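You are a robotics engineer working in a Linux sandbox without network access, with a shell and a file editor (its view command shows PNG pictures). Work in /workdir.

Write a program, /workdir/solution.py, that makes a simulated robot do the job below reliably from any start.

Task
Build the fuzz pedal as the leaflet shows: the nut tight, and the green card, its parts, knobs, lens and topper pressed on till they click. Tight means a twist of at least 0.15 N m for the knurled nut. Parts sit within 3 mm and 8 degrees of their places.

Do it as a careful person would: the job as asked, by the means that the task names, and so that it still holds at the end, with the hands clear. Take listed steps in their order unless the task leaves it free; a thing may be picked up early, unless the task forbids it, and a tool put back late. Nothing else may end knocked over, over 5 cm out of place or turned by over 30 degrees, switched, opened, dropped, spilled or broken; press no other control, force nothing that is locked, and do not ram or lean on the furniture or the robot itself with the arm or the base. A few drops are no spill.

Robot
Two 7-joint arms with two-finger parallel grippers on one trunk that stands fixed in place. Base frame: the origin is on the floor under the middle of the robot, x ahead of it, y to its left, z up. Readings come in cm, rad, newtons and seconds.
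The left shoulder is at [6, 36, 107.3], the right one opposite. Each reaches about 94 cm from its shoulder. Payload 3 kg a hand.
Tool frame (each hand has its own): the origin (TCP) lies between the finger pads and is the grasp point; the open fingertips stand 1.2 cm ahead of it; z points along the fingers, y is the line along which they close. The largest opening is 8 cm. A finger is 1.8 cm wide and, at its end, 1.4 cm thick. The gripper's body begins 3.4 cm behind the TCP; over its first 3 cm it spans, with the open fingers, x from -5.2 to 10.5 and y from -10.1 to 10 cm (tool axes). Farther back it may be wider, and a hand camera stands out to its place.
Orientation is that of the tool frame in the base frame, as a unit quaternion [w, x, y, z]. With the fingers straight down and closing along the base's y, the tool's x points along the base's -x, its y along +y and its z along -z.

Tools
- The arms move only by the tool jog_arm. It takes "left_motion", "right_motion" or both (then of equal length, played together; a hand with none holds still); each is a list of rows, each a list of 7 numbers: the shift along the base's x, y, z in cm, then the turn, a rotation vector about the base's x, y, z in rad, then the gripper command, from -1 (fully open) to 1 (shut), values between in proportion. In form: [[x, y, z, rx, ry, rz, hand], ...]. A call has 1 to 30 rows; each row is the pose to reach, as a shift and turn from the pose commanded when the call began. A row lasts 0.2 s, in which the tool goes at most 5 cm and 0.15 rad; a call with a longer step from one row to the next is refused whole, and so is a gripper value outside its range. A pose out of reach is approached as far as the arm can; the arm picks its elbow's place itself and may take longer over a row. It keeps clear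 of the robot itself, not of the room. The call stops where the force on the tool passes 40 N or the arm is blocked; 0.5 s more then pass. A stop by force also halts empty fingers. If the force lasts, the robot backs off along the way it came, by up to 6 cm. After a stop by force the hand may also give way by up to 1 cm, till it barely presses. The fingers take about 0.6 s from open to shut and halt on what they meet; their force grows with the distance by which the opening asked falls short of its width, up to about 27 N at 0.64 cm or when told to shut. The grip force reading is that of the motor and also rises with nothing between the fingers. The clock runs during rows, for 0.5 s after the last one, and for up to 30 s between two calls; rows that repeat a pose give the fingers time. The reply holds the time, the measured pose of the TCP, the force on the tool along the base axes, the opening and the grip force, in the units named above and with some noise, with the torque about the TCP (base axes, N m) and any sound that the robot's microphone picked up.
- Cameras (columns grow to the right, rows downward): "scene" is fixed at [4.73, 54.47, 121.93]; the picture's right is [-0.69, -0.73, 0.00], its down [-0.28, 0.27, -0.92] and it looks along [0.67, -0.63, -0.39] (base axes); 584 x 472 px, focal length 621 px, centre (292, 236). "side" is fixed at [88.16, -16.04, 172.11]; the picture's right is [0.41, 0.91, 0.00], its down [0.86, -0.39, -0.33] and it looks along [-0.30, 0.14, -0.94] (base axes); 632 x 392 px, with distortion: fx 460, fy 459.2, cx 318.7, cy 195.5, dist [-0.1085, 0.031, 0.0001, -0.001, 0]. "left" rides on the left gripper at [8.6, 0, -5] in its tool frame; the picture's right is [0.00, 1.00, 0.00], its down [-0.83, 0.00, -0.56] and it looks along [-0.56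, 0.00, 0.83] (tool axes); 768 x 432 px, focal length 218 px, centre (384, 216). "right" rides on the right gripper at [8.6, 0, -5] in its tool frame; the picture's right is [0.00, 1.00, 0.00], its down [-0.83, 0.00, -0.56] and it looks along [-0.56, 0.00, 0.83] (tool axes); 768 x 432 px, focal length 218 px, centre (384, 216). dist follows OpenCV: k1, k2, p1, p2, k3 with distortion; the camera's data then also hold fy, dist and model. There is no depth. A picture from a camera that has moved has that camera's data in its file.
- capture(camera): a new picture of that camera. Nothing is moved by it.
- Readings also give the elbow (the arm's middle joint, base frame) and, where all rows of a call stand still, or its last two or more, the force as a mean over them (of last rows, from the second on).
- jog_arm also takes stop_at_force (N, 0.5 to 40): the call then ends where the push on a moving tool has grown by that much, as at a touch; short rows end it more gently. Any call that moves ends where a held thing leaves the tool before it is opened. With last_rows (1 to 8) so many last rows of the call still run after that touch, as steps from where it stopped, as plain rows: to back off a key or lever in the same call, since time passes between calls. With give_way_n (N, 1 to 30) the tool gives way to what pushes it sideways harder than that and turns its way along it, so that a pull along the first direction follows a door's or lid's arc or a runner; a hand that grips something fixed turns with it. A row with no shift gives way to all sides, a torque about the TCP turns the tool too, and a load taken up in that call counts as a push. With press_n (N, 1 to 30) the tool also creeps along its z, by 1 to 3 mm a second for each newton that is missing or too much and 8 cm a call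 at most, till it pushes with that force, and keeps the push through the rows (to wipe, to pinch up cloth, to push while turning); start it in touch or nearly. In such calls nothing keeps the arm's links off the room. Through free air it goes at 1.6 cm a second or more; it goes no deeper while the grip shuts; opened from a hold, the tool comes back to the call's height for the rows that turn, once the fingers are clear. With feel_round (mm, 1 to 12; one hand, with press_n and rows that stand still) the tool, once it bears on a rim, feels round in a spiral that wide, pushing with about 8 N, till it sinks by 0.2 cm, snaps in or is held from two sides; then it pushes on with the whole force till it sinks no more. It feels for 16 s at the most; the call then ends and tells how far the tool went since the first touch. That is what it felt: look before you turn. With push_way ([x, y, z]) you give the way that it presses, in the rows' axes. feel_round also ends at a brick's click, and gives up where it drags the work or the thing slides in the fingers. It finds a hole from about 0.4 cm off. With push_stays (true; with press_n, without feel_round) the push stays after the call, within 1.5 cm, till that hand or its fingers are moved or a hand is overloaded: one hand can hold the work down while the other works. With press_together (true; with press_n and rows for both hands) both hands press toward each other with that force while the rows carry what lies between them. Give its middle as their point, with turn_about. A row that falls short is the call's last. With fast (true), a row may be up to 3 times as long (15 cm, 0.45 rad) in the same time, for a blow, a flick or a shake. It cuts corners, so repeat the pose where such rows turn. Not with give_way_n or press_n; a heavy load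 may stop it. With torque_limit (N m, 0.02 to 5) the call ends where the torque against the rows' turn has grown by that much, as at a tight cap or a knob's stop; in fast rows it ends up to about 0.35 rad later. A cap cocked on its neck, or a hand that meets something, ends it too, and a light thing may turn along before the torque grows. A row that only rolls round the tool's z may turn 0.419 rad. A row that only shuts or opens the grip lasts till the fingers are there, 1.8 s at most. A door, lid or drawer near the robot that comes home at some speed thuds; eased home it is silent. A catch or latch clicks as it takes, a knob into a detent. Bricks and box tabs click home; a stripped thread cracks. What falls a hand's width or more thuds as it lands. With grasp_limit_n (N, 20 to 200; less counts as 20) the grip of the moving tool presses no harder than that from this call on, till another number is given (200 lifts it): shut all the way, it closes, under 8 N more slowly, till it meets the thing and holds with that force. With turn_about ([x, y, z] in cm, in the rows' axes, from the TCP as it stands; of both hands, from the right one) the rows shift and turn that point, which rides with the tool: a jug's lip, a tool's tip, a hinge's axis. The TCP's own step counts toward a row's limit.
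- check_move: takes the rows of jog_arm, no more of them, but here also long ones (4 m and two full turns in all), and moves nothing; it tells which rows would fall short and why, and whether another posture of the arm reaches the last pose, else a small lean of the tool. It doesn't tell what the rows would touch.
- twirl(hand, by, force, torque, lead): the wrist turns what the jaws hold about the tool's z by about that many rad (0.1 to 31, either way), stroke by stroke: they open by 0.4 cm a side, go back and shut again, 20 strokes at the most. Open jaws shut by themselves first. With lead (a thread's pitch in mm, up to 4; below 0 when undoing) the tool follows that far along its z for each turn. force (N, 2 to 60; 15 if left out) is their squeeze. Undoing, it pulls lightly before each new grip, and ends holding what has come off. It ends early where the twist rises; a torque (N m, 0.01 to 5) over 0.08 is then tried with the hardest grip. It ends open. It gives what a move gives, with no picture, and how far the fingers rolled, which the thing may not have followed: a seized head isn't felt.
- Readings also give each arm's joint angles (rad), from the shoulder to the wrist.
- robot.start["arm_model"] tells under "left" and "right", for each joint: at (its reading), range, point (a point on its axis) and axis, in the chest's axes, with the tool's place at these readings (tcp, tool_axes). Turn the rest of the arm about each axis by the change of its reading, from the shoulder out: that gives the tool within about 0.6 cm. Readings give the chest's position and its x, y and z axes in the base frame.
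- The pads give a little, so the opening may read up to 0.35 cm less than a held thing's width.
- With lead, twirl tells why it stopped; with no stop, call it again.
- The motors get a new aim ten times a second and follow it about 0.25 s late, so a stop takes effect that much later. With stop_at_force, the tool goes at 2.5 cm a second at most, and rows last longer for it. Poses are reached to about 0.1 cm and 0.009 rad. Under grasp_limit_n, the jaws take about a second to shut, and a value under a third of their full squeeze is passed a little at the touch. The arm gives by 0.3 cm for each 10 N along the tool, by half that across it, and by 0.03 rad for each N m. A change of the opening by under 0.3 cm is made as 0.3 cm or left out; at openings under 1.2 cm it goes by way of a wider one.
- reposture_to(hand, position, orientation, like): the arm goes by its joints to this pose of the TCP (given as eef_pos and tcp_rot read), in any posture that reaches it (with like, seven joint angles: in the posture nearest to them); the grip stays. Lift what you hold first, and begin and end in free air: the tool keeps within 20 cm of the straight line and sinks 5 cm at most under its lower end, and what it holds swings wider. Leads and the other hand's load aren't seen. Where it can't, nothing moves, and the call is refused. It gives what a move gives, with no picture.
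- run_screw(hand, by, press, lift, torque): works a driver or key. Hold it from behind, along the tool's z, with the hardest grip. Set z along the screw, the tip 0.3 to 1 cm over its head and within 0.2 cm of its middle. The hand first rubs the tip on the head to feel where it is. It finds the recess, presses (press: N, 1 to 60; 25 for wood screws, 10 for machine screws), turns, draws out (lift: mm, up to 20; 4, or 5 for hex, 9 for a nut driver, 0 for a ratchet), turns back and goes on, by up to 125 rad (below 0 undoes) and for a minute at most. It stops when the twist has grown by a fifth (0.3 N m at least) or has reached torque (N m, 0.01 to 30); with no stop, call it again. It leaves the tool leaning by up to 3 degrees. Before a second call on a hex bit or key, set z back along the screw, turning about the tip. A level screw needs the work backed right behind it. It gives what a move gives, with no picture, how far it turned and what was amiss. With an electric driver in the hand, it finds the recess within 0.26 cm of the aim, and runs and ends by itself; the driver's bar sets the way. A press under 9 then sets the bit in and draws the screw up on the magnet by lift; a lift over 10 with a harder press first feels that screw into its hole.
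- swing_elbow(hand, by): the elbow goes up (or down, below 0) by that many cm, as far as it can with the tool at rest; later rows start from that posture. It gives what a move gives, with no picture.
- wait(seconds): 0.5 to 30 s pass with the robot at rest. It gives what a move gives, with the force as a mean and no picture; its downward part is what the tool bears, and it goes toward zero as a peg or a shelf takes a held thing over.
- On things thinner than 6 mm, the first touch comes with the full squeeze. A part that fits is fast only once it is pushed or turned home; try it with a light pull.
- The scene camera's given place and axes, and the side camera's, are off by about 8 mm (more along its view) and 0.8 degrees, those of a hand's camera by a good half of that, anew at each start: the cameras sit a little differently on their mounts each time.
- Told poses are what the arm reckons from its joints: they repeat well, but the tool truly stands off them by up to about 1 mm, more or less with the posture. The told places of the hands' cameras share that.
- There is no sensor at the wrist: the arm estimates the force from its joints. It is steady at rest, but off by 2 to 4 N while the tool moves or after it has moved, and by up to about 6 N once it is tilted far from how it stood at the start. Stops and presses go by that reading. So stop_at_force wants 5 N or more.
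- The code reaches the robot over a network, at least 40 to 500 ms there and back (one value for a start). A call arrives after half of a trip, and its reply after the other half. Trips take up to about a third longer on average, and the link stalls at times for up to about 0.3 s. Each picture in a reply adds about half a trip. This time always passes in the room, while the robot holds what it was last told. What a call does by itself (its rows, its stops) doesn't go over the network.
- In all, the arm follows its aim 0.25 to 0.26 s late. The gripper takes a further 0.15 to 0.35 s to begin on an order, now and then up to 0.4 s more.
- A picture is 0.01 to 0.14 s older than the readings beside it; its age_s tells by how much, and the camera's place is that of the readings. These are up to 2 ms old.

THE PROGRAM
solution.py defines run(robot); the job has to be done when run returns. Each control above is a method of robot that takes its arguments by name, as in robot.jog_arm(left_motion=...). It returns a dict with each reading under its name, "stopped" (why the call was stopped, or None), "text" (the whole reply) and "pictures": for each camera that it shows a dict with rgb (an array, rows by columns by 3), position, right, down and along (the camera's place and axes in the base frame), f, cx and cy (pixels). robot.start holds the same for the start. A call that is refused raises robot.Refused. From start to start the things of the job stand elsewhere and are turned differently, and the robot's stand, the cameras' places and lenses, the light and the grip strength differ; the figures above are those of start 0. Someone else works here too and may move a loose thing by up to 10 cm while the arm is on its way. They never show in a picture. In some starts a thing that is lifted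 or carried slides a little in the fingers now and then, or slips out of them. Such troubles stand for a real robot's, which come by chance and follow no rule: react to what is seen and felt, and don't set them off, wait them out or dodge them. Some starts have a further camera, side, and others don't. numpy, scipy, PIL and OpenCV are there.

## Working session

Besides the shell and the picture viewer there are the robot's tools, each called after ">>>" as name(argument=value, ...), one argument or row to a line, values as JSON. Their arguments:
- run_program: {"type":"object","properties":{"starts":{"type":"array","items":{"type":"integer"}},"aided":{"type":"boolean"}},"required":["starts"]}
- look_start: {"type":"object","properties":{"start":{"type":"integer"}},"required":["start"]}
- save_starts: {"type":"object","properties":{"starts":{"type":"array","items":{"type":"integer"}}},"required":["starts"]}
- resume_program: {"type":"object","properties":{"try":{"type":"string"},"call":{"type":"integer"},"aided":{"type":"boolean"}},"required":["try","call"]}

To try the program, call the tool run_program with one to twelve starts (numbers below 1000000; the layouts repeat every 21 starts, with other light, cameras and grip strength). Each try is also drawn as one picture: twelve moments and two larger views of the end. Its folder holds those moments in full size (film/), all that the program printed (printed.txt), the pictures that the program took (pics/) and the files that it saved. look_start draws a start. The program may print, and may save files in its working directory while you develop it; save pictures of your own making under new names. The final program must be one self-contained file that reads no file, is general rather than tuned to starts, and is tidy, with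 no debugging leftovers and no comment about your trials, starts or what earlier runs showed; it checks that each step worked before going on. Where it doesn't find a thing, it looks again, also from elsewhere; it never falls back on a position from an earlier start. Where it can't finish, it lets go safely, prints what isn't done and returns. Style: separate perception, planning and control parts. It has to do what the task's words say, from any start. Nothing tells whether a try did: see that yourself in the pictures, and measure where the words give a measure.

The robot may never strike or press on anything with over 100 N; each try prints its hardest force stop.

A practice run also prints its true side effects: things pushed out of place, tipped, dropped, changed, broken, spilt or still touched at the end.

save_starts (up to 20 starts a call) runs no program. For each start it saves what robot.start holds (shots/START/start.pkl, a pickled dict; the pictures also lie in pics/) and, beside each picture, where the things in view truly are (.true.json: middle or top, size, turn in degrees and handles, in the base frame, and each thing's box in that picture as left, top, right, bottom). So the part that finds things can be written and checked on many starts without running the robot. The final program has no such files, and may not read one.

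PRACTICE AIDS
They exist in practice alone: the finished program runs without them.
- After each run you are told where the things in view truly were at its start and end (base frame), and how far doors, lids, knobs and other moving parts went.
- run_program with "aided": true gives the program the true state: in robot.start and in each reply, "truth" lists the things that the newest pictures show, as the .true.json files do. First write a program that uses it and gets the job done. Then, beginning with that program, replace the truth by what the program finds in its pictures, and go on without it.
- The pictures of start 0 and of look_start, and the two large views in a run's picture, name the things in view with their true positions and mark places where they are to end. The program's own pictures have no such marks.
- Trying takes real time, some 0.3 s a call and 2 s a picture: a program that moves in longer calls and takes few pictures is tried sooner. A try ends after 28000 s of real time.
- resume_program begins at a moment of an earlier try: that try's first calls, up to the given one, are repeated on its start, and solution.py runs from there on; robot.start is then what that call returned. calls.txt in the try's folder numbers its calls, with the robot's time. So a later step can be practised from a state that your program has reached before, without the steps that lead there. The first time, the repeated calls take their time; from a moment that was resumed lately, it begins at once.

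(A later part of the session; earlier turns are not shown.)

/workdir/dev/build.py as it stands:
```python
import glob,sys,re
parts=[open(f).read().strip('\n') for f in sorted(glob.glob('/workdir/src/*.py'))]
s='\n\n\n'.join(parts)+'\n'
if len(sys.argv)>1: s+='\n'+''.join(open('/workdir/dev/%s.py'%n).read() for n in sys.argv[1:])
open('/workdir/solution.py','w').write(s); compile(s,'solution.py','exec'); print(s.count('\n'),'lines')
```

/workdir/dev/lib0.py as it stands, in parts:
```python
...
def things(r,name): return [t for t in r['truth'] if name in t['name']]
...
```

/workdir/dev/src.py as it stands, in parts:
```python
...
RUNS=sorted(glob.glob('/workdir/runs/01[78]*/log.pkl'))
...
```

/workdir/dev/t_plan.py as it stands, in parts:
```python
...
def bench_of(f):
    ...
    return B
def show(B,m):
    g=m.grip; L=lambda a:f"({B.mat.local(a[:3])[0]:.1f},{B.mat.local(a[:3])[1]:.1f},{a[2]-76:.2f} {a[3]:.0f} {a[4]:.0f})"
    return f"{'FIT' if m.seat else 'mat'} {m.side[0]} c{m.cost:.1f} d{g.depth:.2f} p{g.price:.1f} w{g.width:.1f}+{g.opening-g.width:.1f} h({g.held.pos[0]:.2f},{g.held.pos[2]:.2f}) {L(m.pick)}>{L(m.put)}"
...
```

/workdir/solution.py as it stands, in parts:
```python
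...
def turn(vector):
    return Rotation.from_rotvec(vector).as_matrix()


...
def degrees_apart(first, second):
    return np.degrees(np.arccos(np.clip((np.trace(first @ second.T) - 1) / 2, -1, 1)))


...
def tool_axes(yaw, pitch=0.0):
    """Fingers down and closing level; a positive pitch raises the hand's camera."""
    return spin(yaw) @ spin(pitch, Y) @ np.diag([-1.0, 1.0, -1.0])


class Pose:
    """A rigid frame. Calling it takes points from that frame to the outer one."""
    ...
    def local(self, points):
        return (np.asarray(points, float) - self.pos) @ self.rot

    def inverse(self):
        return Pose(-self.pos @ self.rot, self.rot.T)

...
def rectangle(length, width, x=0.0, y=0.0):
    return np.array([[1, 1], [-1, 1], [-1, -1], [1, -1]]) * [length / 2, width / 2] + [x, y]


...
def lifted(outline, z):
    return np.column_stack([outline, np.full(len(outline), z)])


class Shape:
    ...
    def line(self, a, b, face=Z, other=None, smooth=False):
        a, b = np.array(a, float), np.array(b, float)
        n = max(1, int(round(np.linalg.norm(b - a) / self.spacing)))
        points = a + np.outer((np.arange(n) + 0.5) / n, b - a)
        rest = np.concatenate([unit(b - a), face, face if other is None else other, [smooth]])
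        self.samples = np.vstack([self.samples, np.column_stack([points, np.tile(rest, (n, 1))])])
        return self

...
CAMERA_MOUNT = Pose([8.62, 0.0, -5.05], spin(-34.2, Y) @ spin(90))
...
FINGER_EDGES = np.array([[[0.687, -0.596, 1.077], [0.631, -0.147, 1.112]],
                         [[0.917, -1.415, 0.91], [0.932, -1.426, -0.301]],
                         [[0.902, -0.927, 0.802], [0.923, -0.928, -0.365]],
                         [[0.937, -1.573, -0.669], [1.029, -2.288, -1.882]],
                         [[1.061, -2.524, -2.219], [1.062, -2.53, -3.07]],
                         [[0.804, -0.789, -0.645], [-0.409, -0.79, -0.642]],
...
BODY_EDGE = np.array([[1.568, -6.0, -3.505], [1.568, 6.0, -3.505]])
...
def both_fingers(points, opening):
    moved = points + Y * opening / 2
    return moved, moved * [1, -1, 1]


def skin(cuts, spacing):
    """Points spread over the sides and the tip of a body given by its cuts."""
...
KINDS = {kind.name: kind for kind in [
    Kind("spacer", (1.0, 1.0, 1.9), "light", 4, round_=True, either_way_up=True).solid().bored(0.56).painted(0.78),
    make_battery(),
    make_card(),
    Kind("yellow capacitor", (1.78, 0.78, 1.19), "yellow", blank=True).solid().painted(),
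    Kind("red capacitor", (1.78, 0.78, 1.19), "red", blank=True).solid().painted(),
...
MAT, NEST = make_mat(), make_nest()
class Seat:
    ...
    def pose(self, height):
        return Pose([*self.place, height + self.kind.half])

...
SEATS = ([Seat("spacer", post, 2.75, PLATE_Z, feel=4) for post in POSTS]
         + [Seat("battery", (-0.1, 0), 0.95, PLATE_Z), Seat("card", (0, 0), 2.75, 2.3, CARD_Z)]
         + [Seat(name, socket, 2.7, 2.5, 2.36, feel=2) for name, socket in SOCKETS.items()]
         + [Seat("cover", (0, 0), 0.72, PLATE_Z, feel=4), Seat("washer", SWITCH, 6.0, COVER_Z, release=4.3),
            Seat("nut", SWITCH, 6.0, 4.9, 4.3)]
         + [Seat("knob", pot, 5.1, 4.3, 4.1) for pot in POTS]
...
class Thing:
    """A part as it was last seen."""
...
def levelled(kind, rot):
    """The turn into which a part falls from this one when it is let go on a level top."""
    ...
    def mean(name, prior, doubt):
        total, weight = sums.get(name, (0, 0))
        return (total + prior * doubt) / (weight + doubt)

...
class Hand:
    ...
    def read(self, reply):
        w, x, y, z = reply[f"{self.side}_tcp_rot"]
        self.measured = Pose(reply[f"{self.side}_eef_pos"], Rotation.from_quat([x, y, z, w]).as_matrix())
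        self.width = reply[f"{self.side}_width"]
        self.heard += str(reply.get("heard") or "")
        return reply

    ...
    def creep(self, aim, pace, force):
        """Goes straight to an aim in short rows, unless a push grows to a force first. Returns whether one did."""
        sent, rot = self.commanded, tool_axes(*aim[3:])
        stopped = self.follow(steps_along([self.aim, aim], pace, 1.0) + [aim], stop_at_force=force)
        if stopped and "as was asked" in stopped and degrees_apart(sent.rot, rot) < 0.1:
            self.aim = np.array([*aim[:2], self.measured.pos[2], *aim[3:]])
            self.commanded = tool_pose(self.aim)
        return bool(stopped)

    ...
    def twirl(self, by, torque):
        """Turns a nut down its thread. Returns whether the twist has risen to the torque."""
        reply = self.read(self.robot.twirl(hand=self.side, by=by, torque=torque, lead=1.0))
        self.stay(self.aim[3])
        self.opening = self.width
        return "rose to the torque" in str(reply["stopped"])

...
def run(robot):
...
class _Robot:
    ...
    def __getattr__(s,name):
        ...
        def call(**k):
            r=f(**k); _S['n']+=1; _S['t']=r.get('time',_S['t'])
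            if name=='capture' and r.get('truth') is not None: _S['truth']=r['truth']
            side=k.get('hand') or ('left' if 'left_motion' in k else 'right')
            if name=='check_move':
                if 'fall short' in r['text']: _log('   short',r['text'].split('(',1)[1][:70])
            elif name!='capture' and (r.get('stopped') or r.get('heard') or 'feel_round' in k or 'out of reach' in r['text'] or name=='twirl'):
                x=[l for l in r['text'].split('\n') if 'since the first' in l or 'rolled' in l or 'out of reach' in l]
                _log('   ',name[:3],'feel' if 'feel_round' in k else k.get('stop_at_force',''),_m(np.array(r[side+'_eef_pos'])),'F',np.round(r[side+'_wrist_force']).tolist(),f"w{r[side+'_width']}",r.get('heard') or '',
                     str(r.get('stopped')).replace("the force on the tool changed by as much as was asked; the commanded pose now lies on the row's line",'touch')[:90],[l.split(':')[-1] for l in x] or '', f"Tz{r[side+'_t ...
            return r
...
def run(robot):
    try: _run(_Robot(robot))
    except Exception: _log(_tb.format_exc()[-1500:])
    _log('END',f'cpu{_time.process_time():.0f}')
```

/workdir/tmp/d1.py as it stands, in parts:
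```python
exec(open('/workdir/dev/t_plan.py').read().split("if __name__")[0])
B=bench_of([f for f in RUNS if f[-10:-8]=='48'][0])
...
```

>>> run_program(
  starts=[3],
  aided=true,
)

```text
start 3: the program ran to its end; ended at 8 s after 5 calls; force stops 0; side effects: none; picture: runs/020_start3/film.png
truly, at the start (base frame, cm): pedal battery middle [72.5, 18.0, 75.9], turned -12.0 degrees; board spacer middle [56.4, 28.2, 75.9], turned -35.0 degrees; board spacer middle [65.5, 27.9, 75.9], turned -61.0 degrees; board spacer middle [50.4, 25.0, 76.9], turned -99.0 degrees; board spacer middle [52.6, 31.6, 75.9], turned -110.0 degrees; pedal cover middle [59.2, 3.8, 77.8], turned -90.0 degrees; switch washer middle [65.0, -28.5, 77.0], turned -90.0 degrees; pedal circuit card middle [59.2, 12.2, 78.8], turned -90.0 degrees; chip middle [65.4, -15.5, 77.0], turned -90.0 degrees; film capacitor middle [50.1, -36.7, 76.4], turned -128.0 degrees; film capacitor middle [56.7, -38.9, 76.4], turned 38.0 degrees; knurled nut middle [59.2, -28.5, 76.4], turned -90.0 degrees; pedal knob middle [64.1, -34.7, 76.7], turned -142.0 degrees; pedal knob middle [58.4, -34.7, 76.7], turned 85.0 degrees; pedal knob middle [51.4, -31.1, 76.7], turned 24.0 degrees; lamp lens middle [68.0, -36.8, 76.5], turned -167.0 degrees
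truly, at the end (base frame, cm): pedal battery middle [72.5, 18.0, 75.9], turned -12.0 degrees; board spacer middle [56.4, 28.2, 75.9], turned -35.0 degrees; board spacer middle [65.5, 27.9, 75.9], turned -61.0 degrees; board spacer middle [50.4, 25.0, 76.9], turned -99.0 degrees; board spacer middle [52.6, 31.6, 75.9], turned -110.0 degrees; pedal cover middle [59.2, 3.8, 77.8], turned -90.0 degrees; switch washer middle [65.0, -28.5, 77.0], turned -90.0 degrees; pedal circuit card middle [59.2, 12.2, 78.8], turned -90.0 degrees; chip middle [65.4, -15.5, 77.0], turned -90.0 degrees; film capacitor middle [50.1, -36.7, 76.4], turned -128.0 degrees; film capacitor middle [56.7, -38.9, 76.4], turned 38.0 degrees; knurled nut middle [59.2, -28.5, 76.4], turned -90.0 degrees; pedal knob middle [64.1, -34.7, 76.7], turned -142.0 degrees; pedal knob middle [58.4, -34.7, 76.7], turned 85.0 degrees; pedal knob middle [51.4, -31.1, 76.7], turned 24.0 degrees; lamp lens middle [68.0, -36.8, 76.5], turned -167.0 degrees
[5 8s]  sweep left
[5 8s] Traceback (most recent call last):
  File "solution.py", line 1878, in run
    try: _run(_Robot(robot))
         ~~~~^^^^^^^^^^^^^^^
  File "solution.py", line 1808, in run
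    job.survey()
    ~~~~~~~~~~^^
  File "solution.py", line 1849, in g
    r=f(*a,**k)
  File "solution.py", line 1584, in survey
    close = {side: self.sweep(side) for side in SHOULDERS}
                   ~~~~~~~~~~^^^^^^
  File "solution.py", line 1849, in g
    r=f(*a,**k)
  File "solution.py", line 1566, in sweep
    self.go(room, options, opening)
    ~~~~~~~^^^^^^^^^^^^^^^^^^^^^^^^
  File "solution.py", line 1545, in go
    way = room.route(hand.aim, aim, max(opening, hand.opening))
  File "solution.py", line 1170, in route
    drawn = [aim - [*self.mat.rot[:, 0], 0, 0] * np.maximum(self.mat.local(aim[:3])[0] - limit, 0) for aim in (start, end)]
                   ~~~~~~~~~~~~~~~~~~~~~~~~~~~~^~~~~~~~~~~~~~~~~~~~~~~~~~~~~~~~~~~~~~~~~~~~~~~~~~~
TypeError: can't multiply sequence by non-int of type 'numpy.float64'

[5 8s] END cpu1
```

```bash
cd /workdir; sed -i 's/aim - \[\*self.mat.rot\[:, 0\], 0, 0\] \* np.maximum(self.mat.local(aim\[:3\])\[0\] - limit, 0)/aim - np.append(self.mat.rot[:, 0], [0, 0]) * max(self.mat.local(aim[:3])[0] - limit, 0)/' src/60_room.py
cat > dev/mock.py <<'E'
# crude stand-in for the robot: flat-shaded pictures, parts that stick in the grip. Only for catching coding errors.
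import sys,os; os.makedirs('/workdir/tmp/mock',exist_ok=True); os.chdir('/workdir/tmp/mock')
exec(open('/workdir/dev/t_plan.py').read().split("def show")[0])
_B=bench_of([f for f in RUNS if f[-10:-8]==sys.argv[1]][0]); _L=[(t.kind.name,t.pose.pos,t.pose.rot) for t in _B.loose]; _M=(_B.pedal.pos,_B.pedal.rot)
exec(compile(open('/workdir/solution.py').read(),'solution.py','exec'))
COL=dict(red=(200,30,30),orange=(220,110,30),yellow=(220,190,30),green=(30,140,60),blue=(30,70,120),black=(35,35,35),light=(215,215,210))
class Mock:
    class Refused(Exception): pass
    def __init__(s):
        s.mat=Pose(*_M); s.things=[Thing(KINDS[n],Pose(p,r)) for n,p,r in _L]; s.t=0; s.held=None; s.rng=np.random.default_rng(0); s.turns=0
        s.pose={k:Pose(p,tool_axes(0)) for k,p in(('left',(60,11,107)),('right',(45,-30,100)))}; s.w=dict(left=8.,right=8.); s.start=s.reply()
    def reply(s,**k):
        r=dict(time=s.t,stopped=None,text='',pictures={})
        for h,p in s.pose.items():
            x,y,z,w=Rotation.from_matrix(p.rot).as_quat(); r.update({h+'_eef_pos':p.pos.round(2),h+'_tcp_rot':[w,x,y,z],h+'_width':round(s.w[h],2),h+'_wrist_force':[0,0,0],h+'_torque':[0,0,0]})
        return {**r,**k}
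    def check_move(s,**k): return s.reply(text='every row is in reach')
    def twirl(s,hand,**k): s.turns+=1; s.w[hand]=3.4; return s.reply(stopped='rose to the torque' if s.turns>2 else None)
    def jog_arm(s,left_motion=None,right_motion=None,**k):
        h='left' if left_motion else 'right'; rows=np.array(left_motion or right_motion); p0=s.pose[h]; assert len(rows)<=30; s.t+=.2*len(rows)+.5; out={}
        for r in rows:
            p=Pose(p0.pos+r[:3],turn(r[3:6])@p0.rot); assert np.linalg.norm(p.pos-s.pose[h].pos)<5 and degrees_apart(p.rot,s.pose[h].rot)<8.6,'step'; s.pose[h]=p
            w=4*(1-r[6]); assert 0<=w<=8
            if s.held: s.held[0].pose=p@s.held[1]
            if s.held and w>0:
                t=s.held[0]; s.held=None; q=s.mat.local(t.pose.pos); rot=levelled(t.kind,t.pose.rot); z=76-(t.kind.skin@rot[2]).min()
                for seat in SEATS:
                    if seat.kind is t.kind and np.linalg.norm(q[:2]-seat.place)<.3: z=76+seat.rest+t.kind.half
                t.pose=Pose([*t.pose.pos[:2],z],rot)
            if w==0 and not s.held and s.w[h]>0 and len(rows)==3:
                t=min(s.things,key=lambda t:np.linalg.norm(t.pose.pos-p(.6*Z)))
                if np.linalg.norm(t.pose.pos-p(.6*Z))<1.6: s.held=t,p.inverse()@t.pose; s.w[h]=np.ptp(t.kind.skin@s.held[1].rot[1])-.08
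            if not s.held: s.w[h]=w
            if s.held and 'stop_at_force' not in k and s.rng.random()<float(os.environ.get('SLIP',0)):
                t=s.held[0]; s.held=None; s.w[h]=0; rot=levelled(t.kind,t.pose.rot); t.pose=Pose([*t.pose.pos[:2],76-(t.kind.skin@rot[2]).min()],rot); print('MOCK slip'); return s.reply(stopped='slipped')
        if k.get('stop_at_force')==19: out['heard']='snap' if s.rng.random()<.8 else ''
        return s.reply(**out)
    def capture(s,camera):
        e=s.pose[camera]@CAMERA_MOUNT; a=np.full((432,768,3),185,np.uint8); F=[]
        def P(x): q=e.local(x); return ((q[:,:2]/np.maximum(q[:,2:],.3)*218+[383.5,215.5])*16).astype(np.int32)
        for i,(sh,po,col) in enumerate([(MAT,s.mat,(70,100,150)),(NEST,s.mat,(120,100,70))]+[(t.kind.shape,t.pose,COL[t.kind.tint]) for t in s.things]):
            for j,c in enumerate(sh.corners):
                w=po(c); F.append((-99+i if i<2 and j==0 else w[:,2].max(),w,col if j==0 else (200,200,200)))
            if i>1:
                for tint,pr in s.things[i-2].kind.probes.items():
                    if tint not in(s.things[i-2].kind.tint,'navy'): F+=[(po(sh.corners[0])[:,2].max()+.01,po(q[:3]+.16*np.vstack([np.eye(3),-np.eye(3)])*(1-abs(q[3:]))),COL[tint]) for q in pr if (po.rot@q[3:])@(e.pos-po(q[:3]))>0]
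        for _,w,col in sorted(F,key=lambda f:f[0]):
            n=len(w)//2
            if len(w)>40 or np.ptp(w[:,1])>30:
                if np.ptp(w[:,1])>30:
                    for y in range(-33,33,3):
                        for x in range(-3,4):
                            q=s.mat(lifted(rectangle(3,3,3*x,y+1.5),0))
                            if e.local(q)[:,2].min()>.5: cv2.fillConvexPoly(a,P(q),col,cv2.LINE_8,4)
                    continue
            if e.local(w)[:,2].min()<.5: continue
            cv2.fillConvexPoly(a,cv2.convexHull(P(w)),tuple(int(c*.72) for c in col) if len(w)>6 else col,cv2.LINE_AA,4)
            if len(w)>6: cv2.fillConvexPoly(a,cv2.convexHull(P(min(w[:n],w[n:],key=lambda q:np.linalg.norm(q.mean(0)-e.pos)))),col,cv2.LINE_AA,4)
        for u,v in [*[x for ed in FINGER_EDGES*[1,-1,1] for x in both_fingers(ed,s.w[camera])],BODY_EDGE]:
            q=P(s.pose[camera](np.array([u,v]))); cv2.line(a,q[0].tolist(),q[1].tolist(),(20,20,20),1,cv2.LINE_AA,4)
        return dict(pictures={camera:dict(rgb=a,position=e.pos,right=e.rot[:,0],down=e.rot[:,1],along=e.rot[:,2],f=218,cx=384,cy=216)})
def calibrate_mount(*a): return 1
def refine_mount(*a): pass
run(Mock())
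E
python3 dev/build.py trace; timeout 500 python3 dev/mock.py 42 2>&1 | cut -c1-170 | tail -30
```

```text
1880 lines
[542 722s]   load d[0.13, 0.0, -0.11] r[0.1, -1.6, -0.4] s0.95 w1.78 
[544 727s]   let go (4.60,1.40,4.30)
[554 738s]  see knob (4.56,1.41,5.07) yaw-1 t1 s0.91 v2 
[557 745s]     jog 19 (4.60,1.40,5.97) F [0, 0, 0] w0.0 snap None  
[558 746s]     jog 19 (4.60,1.40,5.69) F [0, 0, 0] w0.0 snap None  
[559 748s] ===== 14 knob cpu61
[562 751s]  see knob (9.49,-29.47,0.73) yaw-180 t0 s0.81 v1 
[567 756s]  FIT r c0.9 d0.77 p0.0 w1.84 (9.43,-29.47,1.32)y-13p0 > (2.00,-0.00,5.63)y165p0 
[573 769s]   load d[0.16, 0.01, -0.03] r[-0.1, -1.5, -1.0] s0.80 w1.77 
[575 774s]   let go (2.00,-0.00,4.30)
[585 785s]  see knob (2.02,-0.12,5.03) yaw2 t1 s0.89 v2 
[588 792s]     jog 19 (2.00,-0.00,5.97) F [0, 0, 0] w0.0 snap None  
[589 793s]     jog 19 (2.00,-0.00,5.69) F [0, 0, 0] w0.0 snap None  
[590 795s] ===== 15 topper cpu64
[593 797s]  see topper (-7.33,-25.24,0.53) yaw1 t0 s0.85 v1 
[597 800s]  FIT r c0.2 d0.78 p0.0 w2.21 (-7.34,-25.24,1.32)y30p0 > (-4.20,-0.00,6.80)y30p0 
[602 810s]   load d[0.1, -0.02, -0.03] r[-0.1, -1.6, -0.0] s0.90 w2.13 
[604 813s]   let go (-4.20,0.00,5.50)
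[613 823s]  see topper (-4.17,-0.05,6.04) yaw1 t2 s0.92 v2 
[616 829s]     jog 19 (-4.20,-0.00,6.72) F [0, 0, 0] w0.0 snap None  
[618 832s] ===== 16 lens cpu65
[621 834s]  see lens (-2.88,-29.97,0.50) yaw-1 t0 s0.69 v1 
[625 837s]  FIT r c0.2 d0.84 p0.0 w1.29 (-2.88,-29.98,1.32)y30p0 > (-1.00,-0.00,5.44)y30p0 
[630 848s]   load d[0.08, 0.0, -0.06] r[0.0, -2.7, 0.0] s0.66 w1.22 
[632 852s]   let go (-1.00,-0.00,4.10)
[641 860s]  see lens (-1.04,0.01,4.61) yaw-1 t1 s0.78 v2 
[644 867s]     jog 19 (-1.00,0.00,5.44) F [0, 0, 0] w0.0 snap None  
[645 868s]     jog 19 (-1.00,0.00,5.16) F [0, 0, 0] w0.0 snap None  
The pedal is built.
[647 874s] END cpu67
```

>>> run_program(
  starts=[3],
  aided=true,
)

```text
start 3: the program ran to its end; ended at 1378 s after 778 calls; force stops 1, the hardest at 40 N; side effects: none; picture: runs/021_start3/film.png
truly, at the start (base frame, cm): pedal battery middle [72.5, 18.0, 75.9], turned -12.0 degrees; board spacer middle [56.4, 28.2, 75.9], turned -35.0 degrees; board spacer middle [65.5, 27.9, 75.9], turned -61.0 degrees; board spacer middle [50.4, 25.0, 76.9], turned -99.0 degrees; board spacer middle [52.6, 31.6, 75.9], turned -110.0 degrees; pedal cover middle [59.2, 3.8, 77.8], turned -90.0 degrees; switch washer middle [65.0, -28.5, 77.0], turned -90.0 degrees; pedal circuit card middle [59.2, 12.2, 78.8], turned -90.0 degrees; chip middle [65.4, -15.5, 77.0], turned -90.0 degrees; film capacitor middle [50.1, -36.7, 76.4], turned -128.0 degrees; film capacitor middle [56.7, -38.9, 76.4], turned 38.0 degrees; knurled nut middle [59.2, -28.5, 76.4], turned -90.0 degrees; pedal knob middle [64.1, -34.7, 76.7], turned -142.0 degrees; pedal knob middle [58.4, -34.7, 76.7], turned 85.0 degrees; pedal knob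 middle [51.4, -31.1, 76.7], turned 24.0 degrees; lamp lens middle [68.0, -36.8, 76.5], turned -167.0 degrees
truly, at the end (base frame, cm): pedal battery middle [51.5, -15.9, 76.9], turned 139.0 degrees; board spacer middle [49.7, -7.2, 77.7], turned 74.0 degrees; board spacer middle [44.0, -17.4, 75.6], turned 96.0 degrees; board spacer middle [52.1, -10.2, 78.6], turned -41.0 degrees; board spacer middle [41.6, -14.3, 74.7], turned -63.0 degrees; pedal cover middle [59.2, 3.8, 77.8], turned -90.0 degrees; switch washer middle [65.0, -28.5, 77.0], turned -90.0 degrees; pedal circuit card middle [54.5, -23.9, 77.5], turned 138.0 degrees; film capacitor middle [53.6, -22.5, 78.6], turned 138.0 degrees; film capacitor middle [52.0, -24.2, 78.8], turned -42.0 degrees; knurled nut middle [59.2, -28.5, 76.4], turned -90.0 degrees; pedal knob middle [64.1, -34.7, 76.7], turned -142.0 degrees; pedal knob middle [55.5, -29.9, 76.7], turned 80.0 degrees; pedal knob middle [51.4, -31.1, 76.7], turned 23.0 degrees; lamp lens middle [68.0, -36.8, 76.5], turned -167.0 degrees; switch topper middle [47.7, -24.2, 76.0], turned 101.0 degrees
aw90 t0 s-0.24 v2  TRUE d[10.0, -2.5, 1.0] y35 t0
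[548 1032s]  NOT chip (-10.89,31.91,-0.60) yaw90 t0 s-0.14 v2  TRUE d[7.5, -46.3, 1.0] y35 t0
[556 1050s]  NOT chip (-13.29,-6.98,-0.60) yaw43 t0 s-0.26 v2  TRUE d[9.9, -7.4, 1.0] y35 t0
[556 1050s]  sweep right 50 15 13
[578 1077s]  sweep left 50 15 13
[605 1117s]  NOT chip (-10.54,13.67,0.40) yaw106 t0 s-0.05 v2  TRUE d[8.8, -29.5, 0.0] y72 t0
[605 1117s]  sweep right -50 15 13
[608 1128s]     jog  (-4.16,-9.77,6.73) F [-0.0, 2.0, -0.0] w8.0  stopped in row 12 (right hand): the force on the tool passed its limit at 40 N (the readin  
Trying again: stopped in row 12 (right hand): the force on the tool passed its limit at 40 N (the readings are from after the stop); the commanded pose is now the measured one.
[609 1130s]  sweep right 0 20 17
[634 1159s]  NOT chip (-13.39,-40.79,-0.60) yaw50 t0 s-0.15 v2  TRUE d[11.7, 24.9, 1.0] y72 t0
[641 1172s]  NOT chip (-13.60,-43.34,-0.60) yaw-81 t90 s-0.17 v2  TRUE d[11.9, 27.5, 1.0] y72 t0
[641 1172s]  sweep left 0 20 17
[667 1208s]  NOT chip (-13.67,-12.39,-0.61) yaw-76 t90 s-0.22 v2  TRUE d[11.9, -3.5, 1.0] y72 t0
[674 1220s]  NOT chip (-13.46,-8.08,-0.60) yaw90 t0 s-0.19 v2  TRUE d[11.7, -7.8, 1.0] y72 t0
[682 1235s]  NOT chip (0.62,-8.50,0.41) yaw-72 t0 s-0.18 v2  TRUE d[-2.4, -7.3, -0.0] y72 t0
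[682 1235s]  sweep right 50 15 13
[683 1241s]     jog  (-15.92,56.76,23.95) F [-1.0, 1.0, -1.0] w8.0 pop None  
[704 1262s]  sweep left 50 15 13
[730 1299s]  NOT chip (-5.34,14.18,0.39) yaw-179 t180 s-0.07 v2  TRUE d[3.6, -30.0, 0.0] y72 t0
[730 1299s]  sweep right -50 15 13
[749 1323s]  sweep left -50 15 13
[776 1366s]  NOT chip (-11.15,-15.39,0.01) yaw-141 t111 s-0.13 v2  TRUE d[9.4, -0.4, 0.4] y72 t0
Stopped: no chip is to be found. Not done: chip, cover, washer, nut, knob, knob, knob, topper, lens.
[778 1378s]     jog  (-15.81,44.04,23.04) F [0.0, 1.0, -0.0] w7.96  stopped in row 17 (left hand): the arm was blocked; the commanded pose is now the measured  
[778 1378s] Traceback (most recent call last):
  File "solution.py", line 1878, in run
    try: _run(_Robot(robot))
         ~~~~^^^^^^^^^^^^^^^
  File "solution.py", line 1816, in run
    job.park(job.hand)
    ~~~~~~~~^^^^^^^^^^
  File "solution.py", line 1533, in park
    hand.travel(way)
    ~~~~~~~~~~~^^^^^
  File "solution.py", line 1467, in travel
    raise Mishap(stopped)
<run_path>.Mishap: stopped in row 17 (left hand): the arm was blocked; the commanded pose is now the measured one

[778 1378s] END cpu168
```

```bash
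cd /workdir; head -125 runs/021_start3/printed.txt | cut -c1-165
```

```text
[5 8s]  sweep left
[23 22s]  sweep right
[42 42s] mat [59.33 -7.02 76.  ] -0.03 pedal [59.23 -7.04 76.  ] -0.07 missing [] low []
[42 42s] ===== 0 spacer cpu30
[46 78s]  see spacer (-8.81,31.95,1.01) yaw1 t0 s0.82 v1  TRUE d[-0.1, 0.1, -0.1] y-9 t0
[50 85s]  FIT r c0.7 d0.80 p0.0 w0.99 (-8.83,31.97,1.46)y15p0 > (5.60,-2.00,1.70)y15p0  TRUE d[-0.0, 0.1, -0.0] y-9 t0
[55 98s]   load d[0.06, -0.0, 0.02] r[-0.0, 0.8, 0.0] s0.52 w0.9  TRUE d[-0.0, 0.0, -0.1] y-8 t0
[59 112s]     jog feel (5.71,-1.93,2.01) F [-0.0, 0.0, 1.0] w0.9  stopped in row 6 (right hand): it sank and bears again, or is held from two sides; the com [' [0.07
[60 114s]     jog 7 (5.71,-1.93,2.01) F [-1.0, 0.0, 2.0] w0.9  stopped in row 4 (right hand): touch, as far along as the tool got  
[61 119s]     jog feel (5.65,-1.97,2.00) F [0.0, 0.0, 0.0] w0.9  stopped in row 6 (right hand): it sank and bears again, or is held from two sides; the com [' [-0.09
[63 126s]     jog feel (5.68,-1.88,1.99) F [-1.0, -1.0, 2.0] w0.9  stopped in row 6 (right hand): it sank and bears again, or is held from two sides; the com [' [0.0
[63 126s]   let go (5.69,-1.88,0.59)
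[72 139s]  see spacer (5.66,-2.02,1.18) yaw-1 t1 s0.41 v2  TRUE d[-0.1, 0.1, 0.0] y-6 t0
[72 139s] ===== 1 spacer cpu33
[76 147s]  see spacer (-2.76,35.30,-0.01) yaw-1 t0 s0.80 v1  TRUE d[0.0, -0.0, -0.1] y55 t0
[80 152s]  FIT l c0.5 d0.81 p0.0 w0.99 (-2.74,35.29,0.44)y-75p0 > (5.60,2.00,1.70)y-45p0  TRUE d[-0.0, -0.0, -0.1] y55 t0
[85 164s]   load d[-0.01, 0.0, -0.02] r[0.0, -1.8, 0.0] s0.16 w0.94  TRUE d[-0.0, -0.1, -0.1] y85 t0
[88 173s]   let go (5.61,2.05,0.37)
[98 189s]  see spacer (5.67,2.00,1.32) yaw29 t0 s0.65 v2  TRUE d[-0.0, -0.0, -0.1] y85 t0
[98 189s] ===== 2 spacer cpu34
[101 192s]  see spacer (6.38,34.93,0.01) yaw2 t0 s0.80 v1  TRUE d[-0.0, -0.0, -0.1] y29 t0
[106 198s]  FIT l c0.9 d0.79 p0.0 w0.99 (6.39,34.93,1.32)y-30p0 > (-5.60,-2.00,2.56)y-30p0  TRUE d[-0.0, -0.0, -0.1] y29 t0
[111 211s]   load d[0.02, 0.01, 0.02] r[0.0, -0.5, 0.0] s0.11 w0.9  TRUE d[-0.1, 0.0, -0.1] y29 t0
[114 219s]   let go (-5.54,-1.92,0.34)
[124 234s]  see spacer (-5.53,-1.93,1.25) yaw2 t1 s0.38 v2  TRUE d[0.0, 0.0, -0.0] y29 t0
[124 234s] ===== 3 spacer cpu36
[127 237s]  see spacer (-6.54,38.64,-0.01) yaw-2 t0 s0.75 v1  TRUE d[0.0, -0.1, -0.1] y-20 t0
[131 244s]  FIT l c0.5 d0.81 p0.0 w0.99 (-6.54,38.65,0.44)y15p0 > (-5.60,2.00,1.70)y15p0  TRUE d[0.0, -0.1, -0.1] y-20 t0
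[136 257s]   load d[0.05, 0.0, -0.07] r[-0.1, -1.3, -0.0] s0.49 w0.97  TRUE d[-0.2, -0.1, -0.0] y-20 t0
[140 270s]     jog feel (-5.60,2.10,2.06) F [2.0, -2.0, 1.0] w0.94  stopped in row 6 (left hand): it sank and bears again, or is held from two sides; the comm [' [-0
[141 272s]     jog 7 (-5.61,2.10,2.06) F [1.0, -2.0, 1.0] w0.94  stopped in row 4 (left hand): touch, as far along as the tool got  
[142 279s]     jog feel (-5.47,2.05,2.05) F [-2.0, 2.0, 2.0] w0.94  stopped in row 6 (left hand): it sank and bears again, or is held from two sides; the comm [' [0.
[143 281s]     jog 7 (-5.47,2.04,2.06) F [-0.0, 0.0, 1.0] w0.94  stopped in row 4 (left hand): touch, as far along as the tool got  
[144 286s]     jog feel (-5.60,2.05,2.05) F [0.0, 0.0, 0.0] w0.94  stopped in row 6 (left hand): it sank and bears again, or is held from two sides; the comm [' [-0.
[144 286s]   let go (-5.60,2.04,0.65)
[154 299s]  see spacer (-5.65,1.94,1.26) yaw-5 t1 s0.45 v2  TRUE d[-0.0, -0.0, -0.1] y-35 t0
[154 299s] ===== 4 battery cpu38
[157 303s]  see battery (13.29,24.83,-0.14) yaw78 t0 s0.70 v1  TRUE d[0.0, 0.1, 0.0] y78 t0
[163 314s]  MAT l c1.4 d0.70 p0.0 w4.62 (12.61,24.98,0.60)y-12p-27 > (-2.17,-10.40,1.60)y-12p-27  TRUE d[-0.0, 0.1, 0.0] y78 t0
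[169 331s]   let go (-1.49,-10.50,0.03)
[175 342s]  see battery (-1.58,-10.69,0.85) yaw78 t0 s0.66 v1  TRUE d[-0.0, 0.2, 0.1] y78 t0
[180 349s]  FIT l c0.6 d0.77 p0.0 w4.62 (-1.75,-10.64,1.92)y-12p0 > (-0.10,0.20,2.22)y-90p0  TRUE d[-0.0, 0.2, -0.0] y78 t0
[184 359s]     jog  (-1.44,-8.77,4.34) F [-1.0, -1.0, -1.0] w0.67  stopped in row 4 (left hand): the held thing left the tool; the commanded pose is now the   
Trying again: stopped in row 4 (left hand): the held thing left the tool; the commanded pose is now the measured one.
[185 362s]     jog 7 (-1.40,-8.76,3.02) F [1.0, -1.0, 0.0] w0.0  stopped in row 10 (left hand): touch, as far along as the tool got  
[200 390s]  NOT battery (-1.26,-8.86,3.27) yaw65 t0 s-0.02 v3  TRUE d[-0.3, -1.9, -2.4] y78 t0
[203 392s]  see battery (-1.53,-10.94,0.85) yaw78 t0 s0.64 v1  TRUE d[-0.1, 0.2, 0.0] y78 t0
[207 395s]  FIT r c0.2 d0.74 p0.0 w2.58 (-1.48,-10.73,1.32)y78p0 > (0.00,0.00,1.62)y0p0  TRUE d[-0.1, 0.1, 0.1] y78 t0
[212 407s]   load d[0.04, 0.01, -0.03] r[0.0, 0.3, -0.6] s-0.02 w2.6  TRUE d[0.1, 0.1, 0.0] y0 t0
[214 412s]   let go (-0.12,-0.02,0.30)
[224 425s]  see battery (-0.14,-0.06,1.12) yaw-1 t1 s0.78 v2  TRUE d[0.1, 0.0, 0.1] y0 t0
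[224 425s] ===== 5 card cpu44
[227 428s]  see card (0.00,19.21,1.01) yaw0 t0 s0.55 v1  TRUE d[-0.0, 0.1, 1.8] y0 t0
[231 435s]  FIT r c1.5 d0.57 p1.2 w5.00 (0.00,19.23,1.67)y-0p0 > (0.00,0.00,3.04)y0p0  TRUE d[-0.0, 0.1, 1.8] y0 t0
[236 446s]   load d[0.06, 0.0, 0.04] r[-0.4, -0.1, 0.1] s0.21 w4.94  TRUE d[-0.1, 0.0, 1.8] y0 t0
[238 451s]   let go (0.03,0.01,2.41)
[248 464s]  see card (-0.06,0.04,2.34) yaw0 t1 s0.55 v2  TRUE d[-0.0, 0.1, 1.9] y0 t0
[251 475s]     jog 19 (-0.95,0.02,3.92) F [-1.0, 0.0, 0.0] w2.04 snap stopped in row 22 (right hand): touch, as far along as the tool got  
[252 477s] ===== 6 red capacitor cpu46
[255 480s]  see red capacitor (-9.16,-29.69,0.41) yaw143 t90 s0.68 v1  TRUE d[-0.0, 0.1, -0.0] y-37 t90
[260 487s]  MAT r c2.1 d0.40 p0.0 w1.78 (-8.59,-28.93,1.55)y53p51 > (-6.56,-11.24,1.73)y53p-32  TRUE d[-0.0, 0.1, -0.0] y-37 t90
[265 502s]   let go (-5.91,-10.37,0.01)
[271 509s]  see red capacitor (-5.99,-10.49,0.60) yaw144 t0 s0.63 v1  TRUE d[0.0, 0.1, 0.0] y-37 t0
[275 512s]  FIT r c0.4 d0.82 p0.0 w1.78 (-6.20,-10.77,1.52)y54p0 > (0.32,-2.08,4.02)y90p0  TRUE d[0.0, 0.1, 0.0] y-37 t0
[280 523s]   load d[0.07, -0.0, -0.02] r[0.0, -4.6, -0.0] s0.61 w1.72  TRUE d[0.0, 0.0, -0.0] y0 t0
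[283 544s]     jog feel (0.34,-2.05,4.05) F [1.0, 7.0, 6.0] w1.72  None [' [-0.01, -0.06, 0.01]'] 
[283 544s]   let go (0.35,-1.70,2.53)
[293 558s]  see red capacitor (0.34,-1.73,2.98) yaw180 t1 s0.57 v2  TRUE d[-0.0, 0.0, 0.1] y0 t0
[296 567s]     jog 19 (0.31,-1.65,4.83) F [-1.0, 2.0, -0.0] w0.0 snap stopped in row 21 (right hand): touch, as far along as the tool got  
[297 569s] ===== 7 yellow capacitor cpu48
[300 572s]  see yellow capacitor (-2.49,-31.85,0.42) yaw128 t90 s0.69 v1  TRUE d[-0.1, 0.0, -0.0] y128 t90
[304 578s]  MAT r c0.7 d0.64 p0.0 w1.78 (-2.48,-31.86,1.32)y38p0 > (-4.45,-13.43,1.33)y68p0  TRUE d[-0.1, 0.1, -0.0] y128 t90
[309 592s]   let go (-4.47,-13.36,-0.09)
[315 600s]  see yellow capacitor (-4.50,-13.36,0.39) yaw158 t90 s0.69 v1  TRUE d[0.0, 0.1, 0.0] y158 t90
[320 606s]  MAT r c2.7 d0.39 p0.4 w1.78 (-4.22,-12.69,1.58)y68p45 > (-4.83,-9.85,1.65)y68p-32  TRUE d[0.0, 0.0, 0.0] y158 t90
[325 621s]   let go (-4.46,-8.87,0.08)
[331 629s]  see yellow capacitor (-4.49,-9.12,0.60) yaw157 t0 s0.67 v1  TRUE d[-0.1, 0.0, 0.0] y-22 t180
[336 637s]  FIT r c2.6 d0.77 p0.4 w0.78 (-4.31,-9.21,1.55)y158p0 > (-2.29,-1.73,4.05)y-0p0  TRUE d[-0.1, 0.0, -0.0] y-22 t180
[342 652s]   load d[-0.07, -0.0, -0.07] r[-0.0, 2.9, 0.0] s0.11 w0.73  TRUE d[-0.1, 0.0, 0.1] y-180 t179
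[345 669s]     jog feel (-2.25,-1.55,3.92) F [0.0, 1.0, -0.0] w0.73  stopped in row 6 (right hand): it sank and bears again, or is held from two sides; the com [' [0
[345 669s]   let go (-2.05,-1.56,2.37)
[355 683s]  see yellow capacitor (-2.11,-1.67,2.97) yaw-1 t0 s0.57 v2  TRUE d[0.0, 0.1, 0.0] y-180 t180
[358 691s]     jog 19 (-2.17,-1.77,4.79) F [-1.0, 1.0, 0.0] w0.0  stopped in row 22 (right hand): touch, as far along as the tool got  
[359 693s]     jog 6 (-2.22,-1.74,4.80) F [-1.0, 0.0, 0.0] w0.0  stopped in row 5 (right hand): touch, as far along as the tool got  
[367 704s]  see yellow capacitor (-2.06,-1.66,3.01) yaw0 t180 s0.63 v2  TRUE d[-0.0, 0.1, -0.0] y-180 t180
[371 708s]  MAT r c1.8 d0.73 p1.2 w0.78 (-2.28,-1.65,4.02)y0p0 > (-4.64,-11.99,1.62)y0p0  TRUE d[-0.0, 0.1, 0.0] y-180 t180
[376 722s]   let go (-4.47,-11.97,0.07)
[382 730s]  see yellow capacitor (-4.48,-11.98,0.60) yaw0 t180 s0.65 v1  TRUE d[0.0, 0.0, 0.0] y-180 t180
[386 734s]  MAT r c1.1 d0.69 p0.0 w0.78 (-5.02,-11.98,1.60)y0p-32 > (-3.98,-14.18,1.62)y60p51  TRUE d[0.0, 0.0, -0.0] y-180 t180
[391 749s]   let go (-4.44,-14.94,0.54)
[397 758s]  see yellow capacitor (-4.36,-14.85,0.89) yaw66 t90 s0.65 v1  TRUE d[0.0, 0.1, 0.0] y-119 t90
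[401 761s]  MAT r c1.0 d0.76 p0.0 w0.78 (-4.70,-15.44,1.58)y60p-25 > (-4.19,-14.55,1.64)y60p51  TRUE d[0.0, 0.1, 0.0] y-119 t90
[406 776s]   let go (-4.43,-14.94,0.27)
[412 784s]  see yellow capacitor (-4.40,-14.88,0.60) yaw-120 t0 s0.76 v1  TRUE d[0.0, 0.1, 0.0] y-120 t0
[416 787s]  FIT r c1.6 d0.77 p0.0 w0.78 (-4.49,-15.05,1.52)y60p0 > (-2.29,-1.73,4.02)y-0p0  TRUE d[0.0, 0.1, -0.0] y-120 t0
[421 799s]   load d[-0.05, -0.0, -0.05] r[-0.0, 2.8, 0.0] s0.06 w0.73  TRUE d[-0.0, 0.1, 0.1] y-180 t0
[424 808s]     jog feel (-2.35,-1.71,3.97) F [0.0, 3.0, -0.0] w0.73  stopped in row 6 (right hand): it sank and bears again, or is held from two sides; the com [' [-
[424 808s]   let go (-2.14,-1.71,2.45)
[434 821s]  see yellow capacitor (-2.14,-1.75,3.05) yaw180 t1 s0.59 v2  TRUE d[0.0, 0.1, 0.0] y-180 t0
[437 830s]     jog 19 (-2.17,-1.69,4.81) F [0.0, 1.0, -0.0] w0.0 snap stopped in row 21 (right hand): touch, as far along as the tool got  
[438 832s] ===== 8 chip cpu59
[441 834s]  see chip (6.30,-8.48,1.03) yaw0 t0 s0.52 v1  TRUE d[-0.1, 0.1, -0.0] y0 t0
[446 843s]  MAT r c0.6 d0.66 p0.0 w0.80 (6.30,-8.48,1.92)y0p0 > (0.14,-11.95,1.33)y0p0  TRUE d[-0.1, 0.1, -0.0] y0 t0
[450 853s]     jog  (0.10,-11.93,2.87) F [-0.0, 1.0, -0.0] w0.0  stopped in row 9 (right hand): the held thing left the tool; the commanded pose is now the  
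Trying again: stopped in row 9 (right hand): the held thing left the tool; the commanded pose is now the measured one.
[454 857s]  see chip (0.01,-11.92,0.40) yaw0 t0 s0.47 v1  TRUE d[0.0, -0.0, -0.0] y1 t0
[458 862s]  FIT r c1.3 d0.43 p0.0 w1.98 (0.01,-11.17,1.52)y90p0 > (-1.00,2.29,4.02)y90p0  TRUE d[0.0, -0.0, 0.0] y1 t0
[463 873s]   load d[-0.05, -0.01, -0.04] r[0.0, 1.5, -1.1] s0.30 w1.89  TRUE d[0.0, -0.1, 0.1] y1 t0
[466 890s]     jog feel (-0.89,2.45,3.98) F [-1.0, 2.0, 0.0] w1.89  stopped in row 6 (right hand): it sank and bears again, or is held from two sides; the com [' [0.
[466 890s]   let go (-0.89,1.69,2.46)
[476 903s]  NOT chip (-0.95,1.68,2.86) yaw-0 t0 s-0.01 v2  TRUE d[-0.0, -0.1, 0.0] y2 t0
[480 916s]  sweep right 0 20 17
[507 957s]  NOT chip (-10.74,24.49,0.40) yaw90 t0 s-0.12 v2  TRUE d[9.7, -22.9, 2.5] y2 t0
[514 974s]  NOT chip (-13.29,-40.49,-0.60) yaw55 t0 s-0.20 v2  TRUE d[12.4, 42.0, 3.5] y2 t0
[514 974s]  sweep left 0 20 17
[541 1016s]  NOT chip (-13.36,-11.81,-0.60) yaw90 t0 s-0.24 v2  TRUE d[10.0, -2.5, 1.0] y35 t0
[548 1032s]  NOT chip (-10.89,31.91,-0.60) yaw90 t0 s-0.14 v2  TRUE d[7.5, -46.3, 1.0] y35 t0
[556 1050s]  NOT chip (-13.29,-6.98,-0.60) yaw43 t0 s-0.26 v2  TRUE d[9.9, -7.4, 1.0] y35 t0
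[556 1050s]  sweep right 50 15 13
[578 1077s]  sweep left 50 15 13
[605 1117s]  NOT chip (-10.54,13.67,0.40) yaw106 t0 s-0.05 v2  TRUE d[8.8, -29.5, 0.0] y72 t0
[605 1117s]  sweep right -50 15 13
[608 1128s]     jog  (-4.16,-9.77,6.73) F [-0.0, 2.0, -0.0] w8.0  stopped in row 12 (right hand): the force on the tool passed its limit at 40 N (the readin  
Trying again: stopped in row 12 (right hand): the force on the tool passed its limit at 40 N (the readings are from after the stop); the commanded pose is now the me
[609 1130s]  sweep right 0 20 17
```

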